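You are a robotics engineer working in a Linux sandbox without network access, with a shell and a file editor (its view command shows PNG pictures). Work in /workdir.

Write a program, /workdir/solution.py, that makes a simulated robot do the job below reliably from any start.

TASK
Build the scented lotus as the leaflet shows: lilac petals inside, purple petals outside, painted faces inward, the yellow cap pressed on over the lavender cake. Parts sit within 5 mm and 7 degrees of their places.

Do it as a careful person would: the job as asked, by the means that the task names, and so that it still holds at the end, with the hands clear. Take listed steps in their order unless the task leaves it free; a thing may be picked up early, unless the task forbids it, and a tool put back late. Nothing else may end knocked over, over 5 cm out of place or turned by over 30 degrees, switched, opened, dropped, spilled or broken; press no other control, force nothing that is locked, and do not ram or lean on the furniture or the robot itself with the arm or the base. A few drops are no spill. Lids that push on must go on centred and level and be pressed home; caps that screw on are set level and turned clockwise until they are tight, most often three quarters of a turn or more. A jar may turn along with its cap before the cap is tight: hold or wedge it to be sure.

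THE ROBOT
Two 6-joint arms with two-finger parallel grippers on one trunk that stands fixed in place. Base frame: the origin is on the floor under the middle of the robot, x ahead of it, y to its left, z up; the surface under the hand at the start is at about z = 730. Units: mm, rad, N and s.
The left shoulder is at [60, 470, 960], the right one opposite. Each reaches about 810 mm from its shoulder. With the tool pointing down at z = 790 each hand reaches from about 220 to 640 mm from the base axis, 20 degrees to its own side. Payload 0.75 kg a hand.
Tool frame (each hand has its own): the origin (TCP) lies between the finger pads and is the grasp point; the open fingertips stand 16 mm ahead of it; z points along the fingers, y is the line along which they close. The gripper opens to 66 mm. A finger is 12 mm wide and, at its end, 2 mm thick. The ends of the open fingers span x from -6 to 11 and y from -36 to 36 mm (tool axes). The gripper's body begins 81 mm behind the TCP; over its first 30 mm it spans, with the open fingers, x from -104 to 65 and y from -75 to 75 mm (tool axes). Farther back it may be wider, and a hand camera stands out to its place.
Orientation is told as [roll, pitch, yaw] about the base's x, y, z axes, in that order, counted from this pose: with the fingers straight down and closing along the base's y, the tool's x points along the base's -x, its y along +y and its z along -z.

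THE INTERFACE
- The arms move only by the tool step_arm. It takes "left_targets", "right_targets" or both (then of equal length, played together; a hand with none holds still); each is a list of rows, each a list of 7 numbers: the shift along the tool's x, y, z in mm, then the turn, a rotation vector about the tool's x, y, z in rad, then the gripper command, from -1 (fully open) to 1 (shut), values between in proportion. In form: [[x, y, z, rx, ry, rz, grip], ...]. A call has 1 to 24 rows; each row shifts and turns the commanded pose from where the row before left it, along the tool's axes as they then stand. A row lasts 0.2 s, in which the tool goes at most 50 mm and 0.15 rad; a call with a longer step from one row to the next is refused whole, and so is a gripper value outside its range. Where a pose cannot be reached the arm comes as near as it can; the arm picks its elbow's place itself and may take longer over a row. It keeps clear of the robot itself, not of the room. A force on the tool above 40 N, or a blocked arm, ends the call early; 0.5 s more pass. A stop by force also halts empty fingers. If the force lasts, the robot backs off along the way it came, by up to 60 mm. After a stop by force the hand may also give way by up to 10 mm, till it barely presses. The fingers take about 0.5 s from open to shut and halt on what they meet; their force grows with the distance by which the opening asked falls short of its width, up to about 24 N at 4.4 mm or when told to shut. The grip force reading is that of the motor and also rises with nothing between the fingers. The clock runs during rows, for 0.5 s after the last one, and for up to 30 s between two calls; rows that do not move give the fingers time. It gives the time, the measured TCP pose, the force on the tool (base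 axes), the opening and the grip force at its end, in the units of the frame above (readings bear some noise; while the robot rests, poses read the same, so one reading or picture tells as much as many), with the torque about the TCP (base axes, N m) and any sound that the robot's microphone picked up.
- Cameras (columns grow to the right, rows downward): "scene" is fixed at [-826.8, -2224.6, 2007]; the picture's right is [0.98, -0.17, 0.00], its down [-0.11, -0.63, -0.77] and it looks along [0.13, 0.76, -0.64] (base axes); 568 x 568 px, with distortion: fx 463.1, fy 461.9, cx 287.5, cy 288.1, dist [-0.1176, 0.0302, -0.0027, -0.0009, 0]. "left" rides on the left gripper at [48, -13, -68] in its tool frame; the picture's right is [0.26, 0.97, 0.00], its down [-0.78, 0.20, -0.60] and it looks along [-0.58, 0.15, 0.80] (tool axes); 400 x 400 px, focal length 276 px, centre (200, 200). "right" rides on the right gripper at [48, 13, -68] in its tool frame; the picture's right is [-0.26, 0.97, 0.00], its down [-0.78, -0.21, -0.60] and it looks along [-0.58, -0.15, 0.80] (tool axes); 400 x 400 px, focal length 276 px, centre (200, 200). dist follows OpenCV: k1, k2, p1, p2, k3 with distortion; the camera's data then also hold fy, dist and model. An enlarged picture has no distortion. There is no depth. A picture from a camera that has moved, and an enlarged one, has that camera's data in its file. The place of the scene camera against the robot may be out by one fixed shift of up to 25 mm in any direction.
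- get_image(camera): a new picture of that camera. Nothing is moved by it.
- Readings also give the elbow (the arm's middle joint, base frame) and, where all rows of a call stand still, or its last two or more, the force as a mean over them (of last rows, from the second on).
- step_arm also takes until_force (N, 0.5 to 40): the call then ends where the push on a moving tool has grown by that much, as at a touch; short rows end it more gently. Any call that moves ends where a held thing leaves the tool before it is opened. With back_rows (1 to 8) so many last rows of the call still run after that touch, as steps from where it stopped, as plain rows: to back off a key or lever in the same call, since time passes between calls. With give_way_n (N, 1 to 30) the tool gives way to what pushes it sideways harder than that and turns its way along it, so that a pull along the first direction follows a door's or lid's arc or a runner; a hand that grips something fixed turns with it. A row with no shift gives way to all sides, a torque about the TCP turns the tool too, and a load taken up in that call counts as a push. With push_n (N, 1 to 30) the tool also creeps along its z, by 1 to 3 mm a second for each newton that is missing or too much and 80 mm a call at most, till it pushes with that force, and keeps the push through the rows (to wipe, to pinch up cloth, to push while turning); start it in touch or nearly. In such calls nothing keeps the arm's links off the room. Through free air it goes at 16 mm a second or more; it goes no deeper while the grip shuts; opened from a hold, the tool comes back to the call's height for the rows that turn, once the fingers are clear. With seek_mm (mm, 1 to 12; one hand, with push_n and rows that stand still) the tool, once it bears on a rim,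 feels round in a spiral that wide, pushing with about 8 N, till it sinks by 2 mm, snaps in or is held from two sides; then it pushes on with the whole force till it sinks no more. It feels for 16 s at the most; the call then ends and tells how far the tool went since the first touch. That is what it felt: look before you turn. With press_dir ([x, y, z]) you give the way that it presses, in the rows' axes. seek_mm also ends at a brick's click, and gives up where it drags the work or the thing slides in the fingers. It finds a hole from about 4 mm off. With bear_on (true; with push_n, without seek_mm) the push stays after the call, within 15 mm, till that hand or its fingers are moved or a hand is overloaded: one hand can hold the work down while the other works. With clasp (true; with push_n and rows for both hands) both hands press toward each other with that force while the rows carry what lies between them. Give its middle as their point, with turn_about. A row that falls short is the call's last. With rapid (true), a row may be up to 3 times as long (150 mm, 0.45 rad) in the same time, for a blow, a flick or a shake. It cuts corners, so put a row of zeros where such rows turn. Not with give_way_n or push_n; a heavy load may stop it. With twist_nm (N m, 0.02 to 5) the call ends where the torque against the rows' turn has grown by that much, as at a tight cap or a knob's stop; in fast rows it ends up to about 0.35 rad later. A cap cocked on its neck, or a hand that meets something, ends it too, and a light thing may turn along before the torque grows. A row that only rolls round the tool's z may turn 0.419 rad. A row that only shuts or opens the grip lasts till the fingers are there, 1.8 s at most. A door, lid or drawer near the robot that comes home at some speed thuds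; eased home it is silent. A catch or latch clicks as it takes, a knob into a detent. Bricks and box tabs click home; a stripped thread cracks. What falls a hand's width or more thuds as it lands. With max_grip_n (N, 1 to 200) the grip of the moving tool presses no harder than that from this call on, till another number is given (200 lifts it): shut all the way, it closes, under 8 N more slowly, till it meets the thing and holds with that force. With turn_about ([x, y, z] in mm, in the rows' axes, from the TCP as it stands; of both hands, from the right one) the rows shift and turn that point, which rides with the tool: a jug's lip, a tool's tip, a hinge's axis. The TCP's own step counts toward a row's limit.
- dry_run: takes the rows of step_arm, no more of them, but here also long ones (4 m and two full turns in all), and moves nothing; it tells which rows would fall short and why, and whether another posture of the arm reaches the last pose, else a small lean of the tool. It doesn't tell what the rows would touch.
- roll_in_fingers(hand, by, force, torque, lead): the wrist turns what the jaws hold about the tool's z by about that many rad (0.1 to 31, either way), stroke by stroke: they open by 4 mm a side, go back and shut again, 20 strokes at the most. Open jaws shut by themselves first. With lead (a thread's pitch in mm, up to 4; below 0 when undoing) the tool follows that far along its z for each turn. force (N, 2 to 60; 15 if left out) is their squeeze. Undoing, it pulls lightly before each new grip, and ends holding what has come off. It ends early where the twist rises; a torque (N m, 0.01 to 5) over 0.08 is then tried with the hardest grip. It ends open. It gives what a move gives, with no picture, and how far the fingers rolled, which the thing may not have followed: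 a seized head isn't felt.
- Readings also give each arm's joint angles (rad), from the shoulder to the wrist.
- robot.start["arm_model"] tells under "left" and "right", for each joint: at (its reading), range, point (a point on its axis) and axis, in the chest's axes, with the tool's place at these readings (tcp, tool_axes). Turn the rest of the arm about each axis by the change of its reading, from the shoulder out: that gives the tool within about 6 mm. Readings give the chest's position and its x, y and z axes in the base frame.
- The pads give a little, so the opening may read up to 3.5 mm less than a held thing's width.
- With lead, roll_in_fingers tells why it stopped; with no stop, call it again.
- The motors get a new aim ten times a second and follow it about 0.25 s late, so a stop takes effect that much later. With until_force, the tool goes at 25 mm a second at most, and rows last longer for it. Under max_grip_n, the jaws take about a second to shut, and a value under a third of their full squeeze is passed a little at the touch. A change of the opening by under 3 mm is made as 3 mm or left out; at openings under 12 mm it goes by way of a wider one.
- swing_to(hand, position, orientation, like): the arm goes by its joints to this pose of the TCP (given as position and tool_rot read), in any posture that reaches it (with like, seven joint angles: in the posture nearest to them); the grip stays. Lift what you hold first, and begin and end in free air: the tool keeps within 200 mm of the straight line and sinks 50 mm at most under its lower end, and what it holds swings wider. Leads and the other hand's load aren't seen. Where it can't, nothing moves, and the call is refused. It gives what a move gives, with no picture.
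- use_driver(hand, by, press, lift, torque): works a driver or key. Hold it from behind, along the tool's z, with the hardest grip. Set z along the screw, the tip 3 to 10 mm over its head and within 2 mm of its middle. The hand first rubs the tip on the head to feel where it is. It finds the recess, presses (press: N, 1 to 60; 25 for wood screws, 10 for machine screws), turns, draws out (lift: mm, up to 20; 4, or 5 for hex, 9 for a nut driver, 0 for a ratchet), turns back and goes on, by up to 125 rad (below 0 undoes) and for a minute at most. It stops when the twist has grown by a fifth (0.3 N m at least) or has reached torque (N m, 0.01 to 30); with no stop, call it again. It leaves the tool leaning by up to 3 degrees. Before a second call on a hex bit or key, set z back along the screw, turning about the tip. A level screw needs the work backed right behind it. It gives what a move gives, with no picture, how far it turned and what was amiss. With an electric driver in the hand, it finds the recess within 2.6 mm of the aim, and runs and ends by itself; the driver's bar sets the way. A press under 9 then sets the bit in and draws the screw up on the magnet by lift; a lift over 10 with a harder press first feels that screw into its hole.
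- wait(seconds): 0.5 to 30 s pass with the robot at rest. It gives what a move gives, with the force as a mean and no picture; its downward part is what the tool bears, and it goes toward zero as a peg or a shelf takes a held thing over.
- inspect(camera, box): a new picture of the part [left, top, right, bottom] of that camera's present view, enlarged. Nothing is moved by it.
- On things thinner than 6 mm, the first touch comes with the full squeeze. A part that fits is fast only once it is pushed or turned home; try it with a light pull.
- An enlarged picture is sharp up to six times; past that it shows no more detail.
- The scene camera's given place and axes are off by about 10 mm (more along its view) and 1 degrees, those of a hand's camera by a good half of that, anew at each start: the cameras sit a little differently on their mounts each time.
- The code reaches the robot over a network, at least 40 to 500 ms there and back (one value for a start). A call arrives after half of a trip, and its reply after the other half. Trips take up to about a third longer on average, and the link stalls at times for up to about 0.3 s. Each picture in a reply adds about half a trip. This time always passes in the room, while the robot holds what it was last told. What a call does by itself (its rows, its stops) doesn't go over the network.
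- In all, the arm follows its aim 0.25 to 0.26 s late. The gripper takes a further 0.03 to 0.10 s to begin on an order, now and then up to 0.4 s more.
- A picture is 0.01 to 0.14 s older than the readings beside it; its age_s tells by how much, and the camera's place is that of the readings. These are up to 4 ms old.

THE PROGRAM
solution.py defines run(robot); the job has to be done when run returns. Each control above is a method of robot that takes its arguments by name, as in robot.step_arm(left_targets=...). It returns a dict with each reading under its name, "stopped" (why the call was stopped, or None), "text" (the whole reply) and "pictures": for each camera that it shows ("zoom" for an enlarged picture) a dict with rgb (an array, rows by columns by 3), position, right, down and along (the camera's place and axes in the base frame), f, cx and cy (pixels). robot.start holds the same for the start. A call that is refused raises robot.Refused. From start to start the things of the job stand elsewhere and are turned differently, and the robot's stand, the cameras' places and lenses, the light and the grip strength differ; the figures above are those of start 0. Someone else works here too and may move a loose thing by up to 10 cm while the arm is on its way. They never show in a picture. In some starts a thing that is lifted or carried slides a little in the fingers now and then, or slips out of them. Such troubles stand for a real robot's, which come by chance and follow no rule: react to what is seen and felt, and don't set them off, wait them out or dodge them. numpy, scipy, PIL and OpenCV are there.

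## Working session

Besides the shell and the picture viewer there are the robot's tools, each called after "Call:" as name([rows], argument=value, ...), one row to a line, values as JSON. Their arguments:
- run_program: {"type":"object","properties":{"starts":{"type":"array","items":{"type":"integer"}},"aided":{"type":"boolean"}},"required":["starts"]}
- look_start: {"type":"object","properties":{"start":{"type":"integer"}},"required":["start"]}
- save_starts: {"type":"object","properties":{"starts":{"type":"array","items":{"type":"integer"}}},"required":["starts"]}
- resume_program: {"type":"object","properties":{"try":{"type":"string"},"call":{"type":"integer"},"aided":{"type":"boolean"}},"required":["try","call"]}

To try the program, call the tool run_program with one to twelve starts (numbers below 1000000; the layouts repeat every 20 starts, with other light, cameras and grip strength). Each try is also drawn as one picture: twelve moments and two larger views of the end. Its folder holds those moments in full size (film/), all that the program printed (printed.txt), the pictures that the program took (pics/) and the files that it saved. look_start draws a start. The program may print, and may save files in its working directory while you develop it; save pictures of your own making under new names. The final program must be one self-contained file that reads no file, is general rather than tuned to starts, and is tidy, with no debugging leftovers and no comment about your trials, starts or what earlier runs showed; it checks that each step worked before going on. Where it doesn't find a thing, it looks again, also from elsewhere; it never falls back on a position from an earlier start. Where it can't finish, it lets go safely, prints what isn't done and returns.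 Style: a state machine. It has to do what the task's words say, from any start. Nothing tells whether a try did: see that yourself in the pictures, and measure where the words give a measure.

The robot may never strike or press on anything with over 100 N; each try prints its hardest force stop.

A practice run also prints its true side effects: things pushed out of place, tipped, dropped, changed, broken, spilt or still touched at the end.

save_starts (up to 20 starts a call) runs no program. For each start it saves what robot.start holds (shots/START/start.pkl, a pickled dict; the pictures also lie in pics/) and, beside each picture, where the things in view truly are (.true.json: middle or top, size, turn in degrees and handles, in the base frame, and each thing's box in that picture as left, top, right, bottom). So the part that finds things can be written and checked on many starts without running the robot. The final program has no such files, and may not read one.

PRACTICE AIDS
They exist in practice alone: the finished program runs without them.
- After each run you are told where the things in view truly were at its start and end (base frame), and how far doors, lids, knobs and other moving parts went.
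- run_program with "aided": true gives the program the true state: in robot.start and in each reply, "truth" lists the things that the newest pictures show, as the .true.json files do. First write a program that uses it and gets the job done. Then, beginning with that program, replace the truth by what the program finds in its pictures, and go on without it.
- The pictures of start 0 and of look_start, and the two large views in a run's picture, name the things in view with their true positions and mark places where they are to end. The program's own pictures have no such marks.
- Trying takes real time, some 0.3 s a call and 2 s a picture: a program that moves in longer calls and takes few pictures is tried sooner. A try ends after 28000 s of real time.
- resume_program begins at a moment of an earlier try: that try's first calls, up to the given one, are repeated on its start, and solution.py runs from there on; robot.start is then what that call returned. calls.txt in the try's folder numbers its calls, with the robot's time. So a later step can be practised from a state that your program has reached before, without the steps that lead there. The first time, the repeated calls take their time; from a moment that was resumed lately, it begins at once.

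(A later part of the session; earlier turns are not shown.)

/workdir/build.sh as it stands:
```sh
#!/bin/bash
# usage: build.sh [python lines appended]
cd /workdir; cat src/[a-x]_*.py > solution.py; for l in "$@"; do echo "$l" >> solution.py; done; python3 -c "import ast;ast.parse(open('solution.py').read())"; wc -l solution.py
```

```bash
cd /workdir && grep "base now\|stroke" runs/058_start277/trace.txt; ./build.sh; cp -r src tmp/src_058; python3 tmp/final.py && cp tmp/final_solution.py solution.py && wc solution.py && grep -n "log(\|pickle\|open(\|RESUME\|truth\|debug\|trial\|start [0-9]" solution.py; sed -n 1,330p solution.py
```

```text
1 stroke right [-0.4  0.3 -0.8] [ 0.7 -0.5 -0.5] 3.54
13 base now [  4.5  -9.7   0.    0.    0.  -72.3]
63 stroke left [ 0.1  0.4 -0.9] [-0.3 -0.9 -0.4] 2.99
75 base now [ -0.4  -5.8   0.    0.    0.  -29.6]
78 stroke right [ 0.2  0.5 -0.8] [-0.3 -0.8 -0.5] 3.19
90 base now [-1.5 -7.5  0.   0.   0.  -0.1]
2629 solution.py
unused arg edges eye
undefined set()
2533 lines; over 140: 0 over 120: 64
  2532  15658 125298 solution.py
1108:    shade = cv2.GaussianBlur(np.log(view.channels[..., 0] + 15), (0, 0), 1.0)
1194:    return np.minimum(g, b), np.log(r / g), np.log(b / g)
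1203:        relief = cv2.morphologyEx(np.log(white), cv2.MORPH_GRADIENT, np.ones((3, 3))) * cv2.erode(neutral, np.ones((5, 5)))
"""Builds the scented lotus: cup, lavender cake and cap in the middle, then the lilac and the purple petals.

The hand cameras calibrate both arms on the base and find the parts by fitting their outlines. Each part is measured
in the hand, fitted and checked by sight. The base is turned to bring each socket to hand, and ends as it stood.
The state machine is the class Job at the end of the file. Units are mm, rad and N.
"""

from collections import Counter
from dataclasses import dataclass, replace
from itertools import product, takewhile

import cv2
import numpy as np
from scipy.spatial.transform import Rotation

# ---------------------------------------------------------------- geometry

X, Y, Z = np.eye(3)
rad = np.radians


def unit(v):
    return v / (np.linalg.norm(v, axis=-1, keepdims=True) + 1e-12)


def wrap(angle, period=2 * np.pi):
    return (angle + period / 2) % period - period / 2


def heading(v):
    return np.arctan2(v[1], v[0])


def direction(azimuth, elevation=0.0):
    flat = np.cos(elevation)
    return np.array([flat * np.cos(azimuth), flat * np.sin(azimuth), np.sin(elevation)])


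def rotation(vector):
    return cv2.Rodrigues(np.asarray(vector, float))[0]


def rotation_vector(R):
    return Rotation.from_matrix(R).as_rotvec()


def frame(R=np.eye(3), p=(0, 0, 0)):
    T = np.eye(4)
    T[:3, :3], T[:3, 3] = R, p
    return T


def shift(x, y, z):
    return frame(p=(x, y, z))


def turn(axis, angle):
    return frame(rotation(axis * angle))


def inverse(T):
    return frame(T[:3, :3].T, -T[:3, :3].T @ T[:3, 3])


def apply(T, points):
    return points @ T[:3, :3].T + T[:3, 3]


def gap(A, B):
    """Shift and turn (outer axes) that take pose A to pose B."""
    return np.r_[B[:3, 3] - A[:3, 3], rotation_vector(B[:3, :3] @ A[:3, :3].T)]


def nudge(T, step):
    return frame(rotation(step[3:]) @ T[:3, :3], T[:3, 3] + step[:3])


def lifted(T, height):
    return shift(0, 0, height) @ T


def about(pivot, vector):
    """A turn by this rotation vector about a point."""
    R = rotation(vector)
    return frame(R, pivot - R @ pivot)


def swing(a, b):
    """The shortest rotation vector that takes direction a to direction b."""
    normal = np.cross(a, b)
    return unit(normal) * np.arctan2(np.linalg.norm(normal), a @ b)


def skew(v):
    return np.array([[0, -v[2], v[1]], [v[2], 0, -v[0]], [-v[1], v[0], 0]])


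def nearest_rotation(columns):
    u, _, v = np.linalg.svd(np.array(columns, float).T)
    return u @ v


# -------------------------------------------------------------- kinematics

HANDS = ("left", "right")
SIDE = {"left": -1, "right": 1}
SHOULDER = {"left": np.array([60, 470, 960.0]), "right": np.array([60, -470, 960.0])}
UPPER_ARM, UPPER_BEND, FOREARM, HAND_LENGTH = 305.85, 0.196, 300.0, 199.7
JOINT_MIN = np.array([-2.95, -1.7, 0.36, -2.4, 0.22, -2.98])
JOINT_MAX = np.array([2.95, 1.195, 2.9, 2.4, 2.12, 2.98])
STIFFNESS = np.array([140, 260, 260, 100, 200, 50]) * 1000.0
DOWN = turn(Y, np.pi)
MOUNT = {
    "left": frame(nearest_rotation([[.26, .97, 0], [-.78, .2, -.6], [-.58, .15, .8]]), [48, -13, -68]),
    "right": frame(nearest_rotation([[-.26, .97, 0], [-.78, -.21, -.6], [-.58, -.15, .8]]), [48, 13, -68]),
}


def chain(hand, q):
    """Tool pose, joint axes and a point on each axis."""
    s = SIDE[hand]
    waist = rotation(Z * s * q[0])
    fore = waist @ rotation(Y * (q[1] + q[2]))
    rolled = fore @ rotation(Z * s * q[3])
    pitched = rolled @ rotation(Y * q[4])
    elbow = SHOULDER[hand] + UPPER_ARM * direction(s * q[0], np.pi / 2 - q[1] - UPPER_BEND)
    wrist = elbow + FOREARM * fore[:, 2]
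    tool = frame(pitched @ rotation(Z * s * q[5]), wrist + HAND_LENGTH * pitched[:, 2])
    axes = np.array([s * Z, waist[:, 1], waist[:, 1], s * fore[:, 2], rolled[:, 1], s * pitched[:, 2]])
    return tool, axes, np.array([SHOULDER[hand], SHOULDER[hand], elbow, wrist, wrist, wrist])


def forward(hand, q):
    return chain(hand, q)[0]


def jacobian(hand, q, point):
    _, axes, origins = chain(hand, q)
    return np.vstack([np.cross(axes, point - origins).T, axes.T])


def backward(hand, T):
    """Joint angles for a tool pose, elbow up and wrist pitched down; None if it is too far."""
    s = SIDE[hand]
    wrist = T[:3, 3] - HAND_LENGTH * T[:3, 2] - SHOULDER[hand]
    c = (wrist @ wrist - UPPER_ARM ** 2 - FOREARM ** 2) / (2 * UPPER_ARM * FOREARM)
    if abs(c) > 1:
        return None
    bend, azimuth = np.arccos(c), heading(wrist)
    lean = np.arctan2(np.hypot(*wrist[:2]), wrist[2]) - np.arctan2(FOREARM * np.sin(bend), UPPER_ARM + FOREARM * c)
    M = (rotation(Z * azimuth) @ rotation(Y * (lean + bend))).T @ T[:3, :3]
    return np.array([s * azimuth, lean - UPPER_BEND, bend + UPPER_BEND, s * heading(M[:, 2]),
                     np.arccos(np.clip(M[2, 2], -1, 1)), s * np.arctan2(M[2, 1], -M[2, 0])])


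def hand_moment(hand, q):
    """Per joint: the lever of the hand's weight, in hand lengths."""
    tool, axes, _ = chain(hand, q)
    return axes @ np.cross(tool[:3, 2], -Z)


# ------------------------------------------------------------------ vision

class View:
    """A picture with the estimated pose of its camera.

    'free' masks out the hand's own fingers; 'focus' tells where edges count."""

    def __init__(self, picture, pose, tone=None):
        self.rgb = picture["rgb"].astype(np.float32)
        self.pose, self.tone = pose, tone
        self.f = picture["f"]
        self.centre = np.array([picture["cx"], picture["cy"]]) - 0.5
        r, g, b = np.moveaxis(self.rgb, 2, 0)
        channels = np.dstack([0.3 * r + 0.5 * g + 0.2 * b, 0.7 * (g - 0.5 * (r + b)), 0.4 * (r - b)])
        self.channels = cv2.GaussianBlur(channels, (0, 0), 0.8)
        self.free = np.ones(r.shape, np.uint8)
        self.focus = np.ones(r.shape, np.float32)

    @property
    def eye(self):
        return self.pose[:3, 3]

    def project(self, points):
        local = (points - self.eye) @ self.pose[:3, :3]
        return local[..., :2] / np.maximum(local[..., 2:], 1.0) * self.f + self.centre

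    def cover(self, corners, margin=3):
        """Marks the convex body with these corners as hiding what lies behind it."""
        hull = cv2.convexHull(np.clip(self.project(corners), -2e4, 2e4).astype(np.int32))
        cv2.fillConvexPoly(self.free, hull, 0)
        cv2.polylines(self.free, [hull], True, 0, 2 * margin)

    def shows(self, points):
        return sample(self.free.astype(np.float32), self.project(points), cv2.BORDER_CONSTANT) > 0.99


def sample(image, pixels, border=cv2.BORDER_REPLICATE):
    flat = np.clip(pixels, -1e4, 1e4).astype(np.float32).reshape(-1, 2)
    count = len(flat)
    grid = np.resize(flat, (count // 1024 + 1, 1024, 2))
    values = cv2.remap(image, grid, None, cv2.INTER_LINEAR, borderMode=border)
    return values.reshape(-1, *image.shape[2:])[:count].reshape(pixels.shape[:-1] + image.shape[2:])


# A model's edges are rows of: point, tangent, the direction of the brighter side (or zeros),
# the normals of the two faces that meet there, and the kind of edge.
RIDGE, CREASE, SUNKEN = 0, 1, 2
NONE = np.zeros(3)


def segment(a, b, count, normals=(NONE, NONE), kind=RIDGE, bright=NONE, trim=0.8):
    length = np.linalg.norm(b - a)
    along = (b - a) / length
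    points = a + np.outer(trim + (np.arange(count) + 0.5) / count * (length - 2 * trim), along)
    return np.hstack([points, np.tile(np.r_[along, bright, normals[0], normals[1], kind], (count, 1))])


def circle(radius, height, first, second, kind=RIDGE, bright=(0, 0), count=48):
    """An edge round the z axis; its normals are given as (outward, upward)."""
    out = np.array([direction(a) for a in (np.arange(count) + 0.5) * 2 * np.pi / count])
    parts = [r * out + z * Z for r, z in ((radius, height), bright, first, second)]
    return np.hstack([parts[0], np.cross(Z, out), *parts[1:], np.full((count, 1), kind)])


def moved(T, edges):
    vectors = (edges[:, :15].reshape(-1, 5, 3) @ T[:3, :3].T).reshape(-1, 15)
    vectors[:, :3] += T[:3, 3]
    return np.hstack([vectors, edges[:, 15:]])


def facing(edges, eye):
    sight = unit(eye - edges[:, :3])
    first, second = (edges[:, 9:12] * sight).sum(1), (edges[:, 12:15] * sight).sum(1)
    return edges[np.where(edges[:, 15] == CREASE, np.minimum(first, second), np.maximum(first, second)) > 0.06]


def behind_box(points, eye, pose, low, high, skip=0.3):
    """Which points the box hides from the eye."""
    back = inverse(pose)
    start = apply(back, points)
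    way = apply(back, eye) - start
    length = np.linalg.norm(way, axis=1)
    way = way / length[:, None] + 1e-9
    a, b = (low - start) / way, (high - start) / way
    enter, leave = np.minimum(a, b).max(1), np.maximum(a, b).min(1)
    return (enter < leave) & (leave > skip) & (enter < length)


def behind_cylinder(points, eye, radius, low, high):
    """Which points a cylinder round the z axis hides from the eye."""
    way = eye - points
    limits = np.clip((np.array([low, high]) - points[:, 2:]) / (way[:, 2:] + 1e-9), 0, 1)
    nearest = np.clip(-(points * way)[:, :2].sum(1) / ((way[:, :2] ** 2).sum(1) + 1e-9), limits.min(1), limits.max(1))
    return (np.linalg.norm((points + nearest[:, None] * way)[:, :2], axis=1) < radius) & (np.ptp(limits, axis=1) > 0)


def image_normals(view, edges):
    """Pixels of the edge points, their tangents and normals, and which way along the normal is brighter."""
    pixels = view.project(edges[:, :3])
    tangents = (view.project(edges[:, :3] + 0.3 * edges[:, 3:6]) - pixels) / 0.3
    normals = unit(tangents)[:, ::-1] * [-1, 1]
    side = ((view.project(edges[:, :3] + 0.3 * edges[:, 6:9]) - pixels) * normals).sum(1)
    return pixels, tangents, normals, np.sign(side.round(6))


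def search_edges(view, edges, reach):
    """For each edge point the five strongest steps in the picture along its normal: offsets and strengths."""
    pixels, tangents, normals, side = image_normals(view, edges)
    stride = unit(tangents) * np.clip(0.5 * np.linalg.norm(tangents, axis=1, keepdims=True), 0.7, 3)
    across = np.arange(-reach - 2, reach + 3)[None, :, None] * normals[:, None]
    profile = sum(sample(view.channels, (pixels + k * stride)[:, None] + across) for k in (-1.5, -0.5, 0.5, 1.5)) / 4
    slope = (profile[:, 2:] - profile[:, :-2]) / 2
    strength = np.linalg.norm(slope, axis=2) * np.where(side[:, None] * slope[..., 0] < 0, 0.4, 1)
    strength = strength * sample(view.focus, pixels[:, None] + across[:, 1:-1])
    before, here, after = strength[:, :-2], strength[:, 1:-1], strength[:, 2:]
    peak = (here > before) & (here >= after)
    offsets = np.arange(-reach, reach + 1) + peak * 0.5 * (before - after) / np.minimum(before - 2 * here + after, -1e-6)
    best = np.argsort(-here * peak, 1)[:, :5]
    return normals, np.take_along_axis(offsets, best, 1), np.take_along_axis(here * peak, best, 1)


class Fit:
    """The pose at which a model's edges lie on those of the pictures, coarse to fine.

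    'info' is the inverse covariance that the pictures give, 'match' the share of edge points found."""

    def __init__(self, views, model, guess, spread, scales, hidden=None, contrast=2.0):
        self.pose, self.info, self.match, self.count = guess, np.zeros((6, 6)), 0.0, 0
        prior = np.linalg.inv(spread) if np.ndim(spread) == 2 else np.diag(np.asarray(spread, float) ** -2)
        for scale in scales:
            groups = [self._gather(view, model, scale, hidden) for view in views]
            groups = [g for g in groups if g]
            if not groups:
                self.match = 0.0
                return
            step, pull = np.zeros(6), prior @ gap(self.pose, guess)
            for _ in range(5):
                self.info, push, found = np.zeros((6, 6)), pull.copy(), []
                for rows, offsets, strengths, sigma in groups:
                    trust = strengths ** 2 / (strengths ** 2 + contrast ** 2)
                    votes = trust * np.exp(-0.5 * ((offsets - (rows @ step)[:, None]) / sigma) ** 2)
                    total = votes.sum(1)
                    weight = total / (total + 0.15) * np.sqrt(trust.max(1))
                    self.info += rows.T @ (rows * weight[:, None]) / (4 * sigma ** 2)
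                    push += rows.T @ (weight * (votes * offsets).sum(1) / (total + 1e-12)) / (4 * sigma ** 2)
                    found.append(weight)
                step = np.linalg.solve(self.info + prior, push)
            self.pose = nudge(self.pose, step)
            self.match, self.count = np.concatenate(found).mean(), sum(map(len, found))

    def _gather(self, view, model, scale, hidden):
        edges = moved(self.pose, model.edges(apply(inverse(self.pose), view.eye)))
        usable = view.shows(edges[:, :3]) & (np.linalg.norm(np.cross(edges[:, 3:6], unit(edges[:, :3] - view.eye)), axis=1) > 0.15)
        if hidden:
            usable &= ~hidden(edges[:, :3], view.eye)
        edges = edges[usable]
        if len(edges) < 8:
            return None
        local = apply(inverse(view.pose), edges[:, :3])
        sigma = max(scale * view.f / np.median(local[:, 2]), 0.7)
        normals, offsets, strengths = search_edges(view, edges, int(2.5 * sigma + 2))
        slide = np.c_[normals, -(normals * local[:, :2]).sum(1) / local[:, 2]] * view.f / local[:, 2:] @ view.pose[:3, :3].T
        return np.c_[slide, np.cross(edges[:, :3] - self.pose[:3, 3], slide)], offsets, strengths, sigma


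# ------------------------------------------------- shapes of hand and parts

OUT, IN, UP, UNDER, MOUTH = (1, 0), (-1, 0), (0, 1), (0, -1), (-0.6, 0.8)
```

Call:
run_program(starts=[280,281,282,283,284,285,286,287,288,289,290,291], aided=false)

```text
start 280: the program ran to its end; ended at 1371 s after 688 calls; force stops 0; side effects: none; picture: runs/059_start280/film.png
truly, at the start (base frame, mm): scent cup middle [455.0, 189.0, 752.0], turned 164.0 degrees; lavender cake middle [514.0, 219.0, 754.0], turned 73.0 degrees; lilac petal middle [308.0, 255.0, 810.0], turned -90.0 degrees; lilac petal middle [368.0, 292.0, 810.0], turned -90.0 degrees; lilac petal middle [428.0, 329.0, 810.0], turned -90.0 degrees; lilac petal middle [488.0, 366.0, 810.0], turned -90.0 degrees; lilac petal middle [548.0, 403.0, 810.0], turned -90.0 degrees; purple petal middle [301.0, -195.0, 825.0], turned -90.0 degrees; purple petal middle [361.0, -232.0, 825.0], turned -90.0 degrees; purple petal middle [421.0, -269.0, 825.0], turned -90.0 degrees; purple petal middle [481.0, -306.0, 825.0], turned -90.0 degrees; purple petal middle [541.0, -343.0, 825.0], turned -90.0 degrees; flower heart cap middle [329.0, -321.0, 754.0], turned -47.0 degrees; lotus base middle [465.0, 30.0, 764.0], turned -90.0 degrees; grey craft board middle [430.0, 30.0, 744.0], turned -90.0 degrees; scented lotus leaflet middle [731.0, 67.0, 863.0], turned -87.0 degrees
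truly, at the end (base frame, mm): scent cup middle [463.0, 24.0, 776.0], turned 112.0 degrees; lilac petal middle [418.0, 57.0, 833.0], turned 54.0 degrees; lilac petal middle [418.0, -7.0, 833.0], turned 126.0 degrees; lilac petal middle [480.0, -27.0, 833.0], turned -162.0 degrees; lilac petal middle [517.0, 25.0, 833.0], turned -90.0 degrees; lilac petal middle [479.0, 77.0, 833.0], turned -18.0 degrees; purple petal middle [349.0, 24.0, 835.0], turned 90.0 degrees; purple petal middle [427.0, 132.0, 835.0], turned 18.0 degrees; purple petal middle [554.0, 92.0, 835.0], turned -54.0 degrees; purple petal middle [555.0, -42.0, 835.0], turned -126.0 degrees; purple petal middle [429.0, -84.0, 836.0], turned 162.0 degrees; flower heart cap middle [463.0, 24.0, 798.0], turned -107.0 degrees
Setback: the left arm cannot reach along its line
The lotus is built.

start 281: the program ran to its end; ended at 1306 s after 668 calls; force stops 0; side effects: none; picture: runs/059_start281/film.png
truly, at the start (base frame, mm): scent cup middle [314.0, 340.0, 752.0], turned -128.0 degrees; lavender cake middle [349.0, 220.0, 754.0], turned -21.0 degrees; lilac petal middle [308.0, 255.0, 810.0], turned -90.0 degrees; lilac petal middle [368.0, 292.0, 810.0], turned -90.0 degrees; lilac petal middle [428.0, 329.0, 810.0], turned -90.0 degrees; lilac petal middle [488.0, 366.0, 810.0], turned -90.0 degrees; lilac petal middle [548.0, 403.0, 810.0], turned -90.0 degrees; purple petal middle [301.0, -195.0, 825.0], turned -90.0 degrees; purple petal middle [361.0, -232.0, 825.0], turned -90.0 degrees; purple petal middle [421.0, -269.0, 825.0], turned -90.0 degrees; purple petal middle [481.0, -306.0, 825.0], turned -90.0 degrees; purple petal middle [541.0, -343.0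, 825.0], turned -90.0 degrees; flower heart cap middle [465.0, -132.0, 754.0], turned -61.0 degrees; lotus base middle [465.0, 30.0, 764.0], turned -90.0 degrees; grey craft board middle [430.0, 30.0, 744.0], turned -90.0 degrees
truly, at the end (base frame, mm): scent cup middle [462.0, 22.0, 776.0], turned -46.0 degrees; lilac petal middle [417.0, 54.0, 833.0], turned 54.0 degrees; lilac petal middle [417.0, -10.0, 833.0], turned 126.0 degrees; lilac petal middle [479.0, -30.0, 833.0], turned -162.0 degrees; lilac petal middle [516.0, 22.0, 833.0], turned -90.0 degrees; lilac petal middle [478.0, 74.0, 833.0], turned -18.0 degrees; purple petal middle [348.0, 22.0, 835.0], turned 90.0 degrees; purple petal middle [426.0, 130.0, 835.0], turned 18.0 degrees; purple petal middle [553.0, 90.0, 835.0], turned -54.0 degrees; purple petal middle [554.0, -44.0, 835.0], turned -126.0 degrees; purple petal middle [427.0, -86.0, 835.0], turned 162.0 degrees; flower heart cap middle [462.0, 22.0, 798.0], turned -80.0 degrees
The lotus is built.

start 282: the program ran to its end; ended at 1393 s after 689 calls; force stops 0; side effects: none; picture: runs/059_start282/film.png
truly, at the start (base frame, mm): scent cup middle [506.0, 282.0, 752.0], turned 91.0 degrees; lavender cake middle [584.0, 333.0, 754.0], turned -136.0 degrees; lilac petal middle [358.0, 305.0, 810.0], turned -90.0 degrees; lilac petal middle [418.0, 342.0, 810.0], turned -90.0 degrees; lilac petal middle [478.0, 379.0, 810.0], turned -90.0 degrees; lilac petal middle [538.0, 416.0, 810.0], turned -90.0 degrees; lilac petal middle [598.0, 453.0, 810.0], turned -90.0 degrees; purple petal middle [351.0, -145.0, 825.0], turned -90.0 degrees; purple petal middle [411.0, -182.0, 825.0], turned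 -90.0 degrees; purple petal middle [471.0, -219.0, 825.0], turned -90.0 degrees; purple petal middle [531.0, -256.0, 825.0], turned -90.0 degrees; purple petal middle [591.0, -293.0, 825.0], turned -90.0 degrees; flower heart cap middle [472.0, -75.0, 754.0], turned 153.0 degrees; grey craft board middle [480.0, 80.0, 744.0], turned -90.0 degrees; lotus base middle [515.0, 80.0, 764.0], turned -90.0 degrees
truly, at the end (base frame, mm): scent cup middle [516.0, 75.0, 776.0], turned -69.0 degrees; lilac petal middle [471.0, 107.0, 833.0], turned 54.0 degrees; lilac petal middle [471.0, 42.0, 833.0], turned 126.0 degrees; lilac petal middle [532.0, 23.0, 833.0], turned -162.0 degrees; lilac petal middle [570.0, 75.0, 833.0], turned -90.0 degrees; lilac petal middle [532.0, 127.0, 833.0], turned -18.0 degrees; purple petal middle [402.0, 74.0, 835.0], turned 90.0 degrees; purple petal middle [479.0, 182.0, 835.0], turned 18.0 degrees; purple petal middle [607.0, 142.0, 835.0], turned -54.0 degrees; purple petal middle [608.0, 9.0, 835.0], turned -126.0 degrees; purple petal middle [481.0, -34.0, 835.0], turned 162.0 degrees; flower heart cap middle [516.0, 75.0, 798.0], turned -176.0 degrees
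The lotus is built.

start 283: the program ran to its end; ended at 1419 s after 675 calls; force stops 0; side effects: none; picture: runs/059_start283/film.png
truly, at the start (base frame, mm): scent cup middle [288.0, 85.0, 752.0], turned 139.0 degrees; lilac petal middle [368.0, 292.0, 810.0], turned -90.0 degrees; lilac petal middle [428.0, 329.0, 810.0], turned -90.0 degrees; lilac petal middle [488.0, 366.0, 810.0], turned -90.0 degrees; lilac petal middle [548.0, 403.0, 810.0], turned -90.0 degrees; purple petal middle [301.0, -195.0, 825.0], turned -90.0 degrees; purple petal middle [361.0, -232.0, 825.0], turned -90.0 degrees; purple petal middle [421.0, -269.0, 825.0], turned -90.0 degrees; purple petal middle [481.0, -306.0, 825.0], turned -90.0 degrees; purple petal middle [541.0, -343.0, 825.0], turned -90.0 degrees; flower heart cap middle [575.0, -206.0, 754.0], turned -27.0 degrees; lotus base middle [465.0, 30.0, 764.0], turned -90.0 degrees; grey craft board middle [430.0, 30.0, 744.0], turned -90.0 degrees
truly, at the end (base frame, mm): scent cup middle [464.0, 26.0, 776.0], turned 160.0 degrees; lilac petal middle [420.0, 58.0, 833.0], turned 54.0 degrees; lilac petal middle [419.0, -7.0, 833.0], turned 126.0 degrees; lilac petal middle [480.0, -26.0, 833.0], turned -162.0 degrees; lilac petal middle [518.0, 25.0, 833.0], turned -90.0 degrees; lilac petal middle [480.0, 78.0, 833.0], turned -18.0 degrees; purple petal middle [350.0, 25.0, 835.0], turned 90.0 degrees; purple petal middle [428.0, 134.0, 835.0], turned 18.0 degrees; purple petal middle [555.0, 93.0, 835.0], turned -54.0 degrees; purple petal middle [556.0, -41.0, 835.0], turned -126.0 degrees; purple petal middle [429.0, -82.0, 835.0], turned 162.0 degrees; flower heart cap middle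 [464.0, 26.0, 798.0], turned 21.0 degrees
The lotus is built.

start 284: the program ran to its end; ended at 1558 s after 678 calls; force stops 0; side effects: none; picture: runs/059_start284/film.png
truly, at the start (base frame, mm): scent cup middle [394.0, 392.0, 752.0], turned -175.0 degrees; lavender cake middle [509.0, 197.0, 754.0], turned 170.0 degrees; lilac petal middle [428.0, 329.0, 810.0], turned -90.0 degrees; lilac petal middle [488.0, 366.0, 810.0], turned -90.0 degrees; lilac petal middle [548.0, 403.0, 810.0], turned -90.0 degrees; purple petal middle [301.0, -195.0, 825.0], turned -90.0 degrees; purple petal middle [361.0, -232.0, 825.0], turned -90.0 degrees; purple petal middle [421.0, -269.0, 825.0], turned -90.0 degrees; purple petal middle [481.0, -306.0, 825.0], turned -90.0 degrees; purple petal middle [541.0, -343.0, 825.0], turned -90.0 degrees; flower heart cap middle [460.0, -181.0, 754.0], turned -175.0 degrees; lotus base middle [465.0, 30.0, 764.0], turned -90.0 degrees; grey craft board middle [430.0, 30.0, 744.0], turned -90.0 degrees; scented lotus leaflet middle [761.0, 49.0, 863.0], turned -78.0 degrees
truly, at the end (base frame, mm): scent cup middle [463.0, 24.0, 776.0], turned -14.0 degrees; lilac petal middle [418.0, 56.0, 833.0], turned 54.0 degrees; lilac petal middle [419.0, -9.0, 833.0], turned 126.0 degrees; lilac petal middle [480.0, -28.0, 833.0], turned -162.0 degrees; lilac petal middle [518.0, 23.0, 833.0], turned -90.0 degrees; lilac petal middle [480.0, 76.0, 833.0], turned -18.0 degrees; purple petal middle [349.0, 23.0, 835.0], turned 90.0 degrees; purple petal middle [427.0, 132.0, 835.0], turned 18.0 degrees; purple petal middle [555.0, 90.0, 835.0], turned -54.0 degrees; purple petal middle [555.0,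 -43.0, 835.0], turned -126.0 degrees; purple petal middle [428.0, -84.0, 835.0], turned 162.0 degrees; flower heart cap middle [463.0, 24.0, 798.0], turned 7.0 degrees
Setback: the scent cup is not where it was
The lotus is built.

start 285: the program ran to its end; ended at 1673 s after 710 calls; force stops 0; side effects: none; picture: runs/059_start285/film.png
truly, at the start (base frame, mm): scent cup middle [596.0, 365.0, 752.0], turned 36.0 degrees; lavender cake middle [446.0, 266.0, 754.0], turned 36.0 degrees; lilac petal middle [308.0, 305.0, 810.0], turned -90.0 degrees; lilac petal middle [368.0, 342.0, 810.0], turned -90.0 degrees; lilac petal middle [428.0, 379.0, 810.0], turned -90.0 degrees; lilac petal middle [487.0, 416.0, 810.0], turned -90.0 degrees; lilac petal middle [548.0, 453.0, 810.0], turned -90.0 degrees; purple petal middle [301.0, -145.0, 825.0], turned -90.0 degrees; purple petal middle [361.0, -182.0, 825.0], turned -90.0 degrees; purple petal middle [421.0, -219.0, 825.0], turned -90.0 degrees; purple petal middle [481.0, -256.0, 825.0], turned -90.0 degrees; purple petal middle [541.0, -293.0, 825.0], turned -90.0 degrees; flower heart cap middle [382.0, -109.0, 754.0], turned 110.0 degrees; lotus base middle [465.0, 80.0, 764.0], turned -90.0 degrees; grey craft board middle [430.0, 80.0, 744.0], turned -90.0 degrees; scented lotus leaflet middle [756.0, 15.0, 863.0], turned -88.0 degrees
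truly, at the end (base frame, mm): scent cup middle [466.0, 74.0, 776.0], turned 10.0 degrees; lilac petal middle [421.0, 107.0, 833.0], turned 54.0 degrees; lilac petal middle [422.0, 42.0, 833.0], turned 126.0 degrees; lilac petal middle [483.0, 22.0, 833.0], turned -162.0 degrees; lilac petal middle [520.0, 74.0, 833.0], turned -90.0 degrees; lilac petal middle [482.0, 127.0, 833.0], turned -18.0 degrees; purple petal middle [352.0, 74.0, 835.0], turned 90.0 degrees; purple petal middle [430.0, 182.0, 835.0], turned 18.0 degrees; purple petal middle [557.0, 142.0, 835.0], turned -54.0 degrees; purple petal middle [558.0, 8.0, 835.0], turned -126.0 degrees; purple petal middle [431.0, -34.0, 835.0], turned 162.0 degrees; flower heart cap middle [466.0, 74.0, 798.0], turned -20.0 degrees
Setback: the purple petal does not show in the hand
The lotus is built.

start 286: the program ran to its end; ended at 1323 s after 680 calls; force stops 0; side effects: none; picture: runs/059_start286/film.png
truly, at the start (base frame, mm): scent cup middle [518.0, 260.0, 752.0], turned -35.0 degrees; lilac petal middle [408.0, 255.0, 810.0], turned -90.0 degrees; lilac petal middle [468.0, 292.0, 810.0], turned -90.0 degrees; lilac petal middle [528.0, 329.0, 810.0], turned -90.0 degrees; lilac petal middle [588.0, 366.0, 810.0], turned -90.0 degrees; lilac petal middle [648.0, 403.0, 810.0], turned -90.0 degrees; purple petal middle [401.0, -195.0, 825.0], turned -90.0 degrees; purple petal middle [461.0, -232.0, 825.0], turned -90.0 degrees; purple petal middle [521.0, -269.0, 825.0], turned -90.0 degrees; purple petal middle [581.0, -306.0, 825.0], turned -90.0 degrees; purple petal middle [641.0, -343.0, 825.0], turned -90.0 degrees; flower heart cap middle [562.0, 186.0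, 754.0], turned -30.0 degrees; grey craft board middle [530.0, 30.0, 744.0], turned -90.0 degrees; lotus base middle [565.0, 30.0, 764.0], turned -90.0 degrees
truly, at the end (base frame, mm): scent cup middle [567.0, 27.0, 776.0], turned 147.0 degrees; lilac petal middle [522.0, 59.0, 833.0], turned 54.0 degrees; lilac petal middle [522.0, -5.0, 833.0], turned 126.0 degrees; lilac petal middle [583.0, -25.0, 833.0], turned -162.0 degrees; lilac petal middle [621.0, 27.0, 833.0], turned -90.0 degrees; lilac petal middle [583.0, 79.0, 833.0], turned -18.0 degrees; purple petal middle [453.0, 27.0, 835.0], turned 90.0 degrees; purple petal middle [531.0, 135.0, 835.0], turned 18.0 degrees; purple petal middle [658.0, 94.0, 835.0], turned -54.0 degrees; purple petal middle [658.0, -40.0, 835.0], turned -126.0 degrees; purple petal middle [531.0, -81.0, 835.0], turned 162.0 degrees; flower heart cap middle [567.0, 27.0, 798.0], turned 10.0 degrees
The lotus is built.

start 287: the program ran to its end; ended at 1676 s after 779 calls; force stops 0; side effects: none; picture: runs/059_start287/film.png
truly, at the start (base frame, mm): scent cup middle [329.0, 434.0, 752.0], turned 54.0 degrees; lilac petal middle [308.0, 305.0, 810.0], turned -90.0 degrees; lilac petal middle [368.0, 342.0, 810.0], turned -90.0 degrees; lilac petal middle [428.0, 379.0, 810.0], turned -90.0 degrees; lilac petal middle [488.0, 416.0, 810.0], turned -90.0 degrees; lilac petal middle [548.0, 453.0, 810.0], turned -90.0 degrees; purple petal middle [301.0, -145.0, 825.0], turned -90.0 degrees; purple petal middle [361.0, -182.0, 825.0], turned -90.0 degrees; purple petal middle [421.0, -219.0, 825.0], turned -90.0 degrees; purple petal middle [481.0, -256.0, 825.0], turned -90.0 degrees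; purple petal middle [541.0, -293.0, 825.0], turned -90.0 degrees; flower heart cap middle [550.0, -208.0, 754.0], turned -3.0 degrees; lotus base middle [465.0, 80.0, 764.0], turned -90.0 degrees; grey craft board middle [430.0, 80.0, 744.0], turned -90.0 degrees; scented lotus leaflet middle [745.0, 56.0, 863.0], turned -89.0 degrees
truly, at the end (base frame, mm): scent cup middle [465.0, 77.0, 776.0], turned -43.0 degrees; lilac petal middle [420.0, 110.0, 833.0], turned 54.0 degrees; lilac petal middle [420.0, 44.0, 833.0], turned 126.0 degrees; lilac petal middle [481.0, 25.0, 833.0], turned -162.0 degrees; lilac petal middle [519.0, 77.0, 833.0], turned -90.0 degrees; lilac petal middle [482.0, 129.0, 833.0], turned -18.0 degrees; purple petal middle [350.0, 77.0, 835.0], turned 90.0 degrees; purple petal middle [429.0, 185.0, 835.0], turned 18.0 degrees; purple petal middle [556.0, 144.0, 835.0], turned -54.0 degrees; purple petal middle [556.0, 10.0, 835.0], turned -126.0 degrees; purple petal middle [429.0, -31.0, 835.0], turned 162.0 degrees; flower heart cap middle [465.0, 77.0, 798.0], turned 119.0 degrees
The lotus is built.

start 288: the program ran to its end; ended at 1393 s after 689 calls; force stops 0; side effects: none; picture: runs/059_start288/film.png
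truly, at the start (base frame, mm): scent cup middle [361.0, 367.0, 752.0], turned -36.0 degrees; lavender cake middle [593.0, 341.0, 754.0], turned -20.0 degrees; lilac petal middle [308.0, 255.0, 810.0], turned -90.0 degrees; lilac petal middle [368.0, 292.0, 810.0], turned -90.0 degrees; lilac petal middle [428.0, 329.0, 810.0], turned -90.0 degrees; lilac petal middle [488.0, 366.0, 810.0], turned -90.0 degrees; lilac petal middle [548.0, 403.0, 810.0], turned -90.0 degrees; purple petal middle [301.0, -195.0, 825.0], turned -90.0 degrees; purple petal middle [361.0, -232.0, 825.0], turned -90.0 degrees; purple petal middle [421.0, -269.0, 825.0], turned -90.0 degrees; purple petal middle [481.0, -306.0, 825.0], turned -90.0 degrees; purple petal middle [541.0, -343.0, 825.0], turned -90.0 degrees; flower heart cap middle [295.0, 4.0, 754.0], turned -91.0 degrees; lotus base middle [465.0, 30.0, 764.0], turned -90.0 degrees; grey craft board middle [430.0, 30.0, 744.0], turned -90.0 degrees; scented lotus leaflet middle [758.0, 83.0, 863.0], turned -88.0 degrees
truly, at the end (base frame, mm): scent cup middle [461.0, 23.0, 776.0], turned 25.0 degrees; lilac petal middle [417.0, 56.0, 833.0], turned 54.0 degrees; lilac petal middle [417.0, -8.0, 833.0], turned 126.0 degrees; lilac petal middle [479.0, -28.0, 833.0], turned -162.0 degrees; lilac petal middle [516.0, 24.0, 833.0], turned -90.0 degrees; lilac petal middle [477.0, 76.0, 833.0], turned -18.0 degrees; purple petal middle [347.0, 23.0, 835.0], turned 90.0 degrees; purple petal middle [425.0, 132.0, 835.0], turned 18.0 degrees; purple petal middle [552.0, 92.0, 835.0], turned -54.0 degrees; purple petal middle [554.0, -42.0, 835.0], turned -126.0 degrees; purple petal middle [427.0, -85.0, 835.0], turned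 162.0 degrees; flower heart cap middle [461.0, 23.0, 798.0], turned -67.0 degrees
The lotus is built.

start 289: the program ran to its end; ended at 1455 s after 690 calls; force stops 0; side effects: none; picture: runs/059_start289/film.png
truly, at the start (base frame, mm): scent cup middle [399.0, 386.0, 752.0], turned 84.0 degrees; lavender cake middle [495.0, 474.0, 745.0], turned -6.0 degrees; lilac petal middle [358.0, 255.0, 810.0], turned -90.0 degrees; lilac petal middle [418.0, 292.0, 810.0], turned -90.0 degrees; lilac petal middle [478.0, 329.0, 810.0], turned -90.0 degrees; lilac petal middle [538.0, 366.0, 810.0], turned -90.0 degrees; lilac petal middle [598.0, 403.0, 810.0], turned -90.0 degrees; purple petal middle [351.0, -195.0, 825.0], turned -90.0 degrees; purple petal middle [411.0, -232.0, 825.0], turned -90.0 degrees; purple petal middle [471.0, -269.0, 825.0], turned -90.0 degrees; purple petal middle [531.0, -306.0, 825.0], turned -90.0 degrees; purple petal middle [591.0, -343.0, 825.0], turned -90.0 degrees; flower heart cap middle [450.0, -136.0, 754.0], turned 36.0 degrees; grey craft board middle [480.0, 30.0, 744.0], turned -90.0 degrees; lotus base middle [515.0, 30.0, 764.0], turned -90.0 degrees
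truly, at the end (base frame, mm): scent cup middle [516.0, 24.0, 776.0], turned 119.0 degrees; lilac petal middle [472.0, 56.0, 833.0], turned 54.0 degrees; lilac petal middle [472.0, -9.0, 833.0], turned 126.0 degrees; lilac petal middle [532.0, -29.0, 833.0], turned -162.0 degrees; lilac petal middle [571.0, 23.0, 833.0], turned -90.0 degrees; lilac petal middle [533.0, 75.0, 833.0], turned -18.0 degrees; purple petal middle [402.0, 23.0, 835.0], turned 90.0 degrees; purple petal middle [481.0, 131.0, 835.0], turned 18.0 degrees; purple petal middle [608.0, 90.0, 835.0], turned -54.0 degrees; purple petal middle [608.0, -44.0, 835.0], turned -126.0 degrees; purple petal middle [481.0, -85.0, 835.0], turned 162.0 degrees; flower heart cap middle [516.0, 24.0, 798.0], turned 149.0 degrees
The lotus is built.

start 290: the program ran to its end; ended at 1532 s after 678 calls; force stops 0; side effects: none; picture: runs/059_start290/film.png
truly, at the start (base frame, mm): scent cup middle [351.0, 226.0, 752.0], turned -20.0 degrees; lavender cake middle [317.0, 29.0, 754.0], turned -36.0 degrees; lilac petal middle [308.0, 255.0, 810.0], turned -90.0 degrees; lilac petal middle [368.0, 292.0, 810.0], turned -90.0 degrees; lilac petal middle [428.0, 329.0, 810.0], turned -90.0 degrees; lilac petal middle [488.0, 366.0, 810.0], turned -90.0 degrees; lilac petal middle [548.0, 403.0, 810.0], turned -90.0 degrees; purple petal middle [301.0, -195.0, 825.0], turned -90.0 degrees; purple petal middle [361.0, -232.0, 825.0], turned -90.0 degrees; purple petal middle [421.0, -269.0, 825.0], turned -90.0 degrees; purple petal middle [481.0, -306.0, 825.0], turned -90.0 degrees; purple petal middle [541.0, -343.0, 825.0], turned -90.0 degrees; flower heart cap middle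 [563.0, -154.0, 754.0], turned -44.0 degrees; lotus base middle [465.0, 30.0, 764.0], turned -90.0 degrees; grey craft board middle [430.0, 30.0, 744.0], turned -90.0 degrees
truly, at the end (base frame, mm): scent cup middle [463.0, 22.0, 776.0], turned -133.0 degrees; lilac petal middle [418.0, 54.0, 833.0], turned 54.0 degrees; lilac petal middle [419.0, -10.0, 833.0], turned 126.0 degrees; lilac petal middle [480.0, -30.0, 833.0], turned -162.0 degrees; lilac petal middle [518.0, 22.0, 833.0], turned -90.0 degrees; lilac petal middle [479.0, 75.0, 833.0], turned -18.0 degrees; purple petal middle [349.0, 21.0, 835.0], turned 90.0 degrees; purple petal middle [427.0, 130.0, 835.0], turned 18.0 degrees; purple petal middle [554.0, 90.0, 835.0], turned -54.0 degrees; purple petal middle [555.0, -43.0, 835.0], turned -126.0 degrees; purple petal middle [429.0, -86.0, 835.0], turned 162.0 degrees; flower heart cap middle [463.0, 22.0, 798.0], turned -13.0 degrees
The lotus is built.

start 291: the program ran to its end; ended at 1533 s after 716 calls; force stops 0; side effects: none; picture: runs/059_start291/film.png
truly, at the start (base frame, mm): scent cup middle [347.0, 142.0, 752.0], turned -92.0 degrees; lavender cake middle [419.0, 289.0, 754.0], turned -6.0 degrees; lilac petal middle [358.0, 305.0, 810.0], turned -90.0 degrees; lilac petal middle [418.0, 342.0, 810.0], turned -90.0 degrees; lilac petal middle [478.0, 379.0, 810.0], turned -90.0 degrees; lilac petal middle [537.0, 416.0, 810.0], turned -90.0 degrees; lilac petal middle [598.0, 453.0, 810.0], turned -90.0 degrees; purple petal middle [351.0, -145.0, 825.0], turned -90.0 degrees; purple petal middle [411.0, -182.0, 825.0], turned -90.0 degrees; purple petal middle [471.0, -219.0, 825.0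], turned -90.0 degrees; purple petal middle [531.0, -256.0, 825.0], turned -90.0 degrees; purple petal middle [591.0, -293.0, 825.0], turned -90.0 degrees; flower heart cap middle [582.0, -189.0, 754.0], turned 171.0 degrees; grey craft board middle [480.0, 80.0, 744.0], turned -90.0 degrees; lotus base middle [515.0, 80.0, 764.0], turned -90.0 degrees; scented lotus leaflet middle [797.0, 140.0, 863.0], turned -98.0 degrees
truly, at the end (base frame, mm): scent cup middle [514.0, 77.0, 776.0], turned 134.0 degrees; lilac petal middle [470.0, 108.0, 833.0], turned 54.0 degrees; lilac petal middle [470.0, 44.0, 833.0], turned 126.0 degrees; lilac petal middle [531.0, 24.0, 833.0], turned -162.0 degrees; lilac petal middle [569.0, 76.0, 833.0], turned -90.0 degrees; lilac petal middle [531.0, 128.0, 833.0], turned -18.0 degrees; purple petal middle [401.0, 75.0, 835.0], turned 90.0 degrees; purple petal middle [478.0, 184.0, 835.0], turned 18.0 degrees; purple petal middle [605.0, 144.0, 835.0], turned -54.0 degrees; purple petal middle [607.0, 10.0, 835.0], turned -126.0 degrees; purple petal middle [480.0, -32.0, 835.0], turned 162.0 degrees; flower heart cap middle [514.0, 77.0, 798.0], turned -57.0 degrees
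The lotus is built.
```

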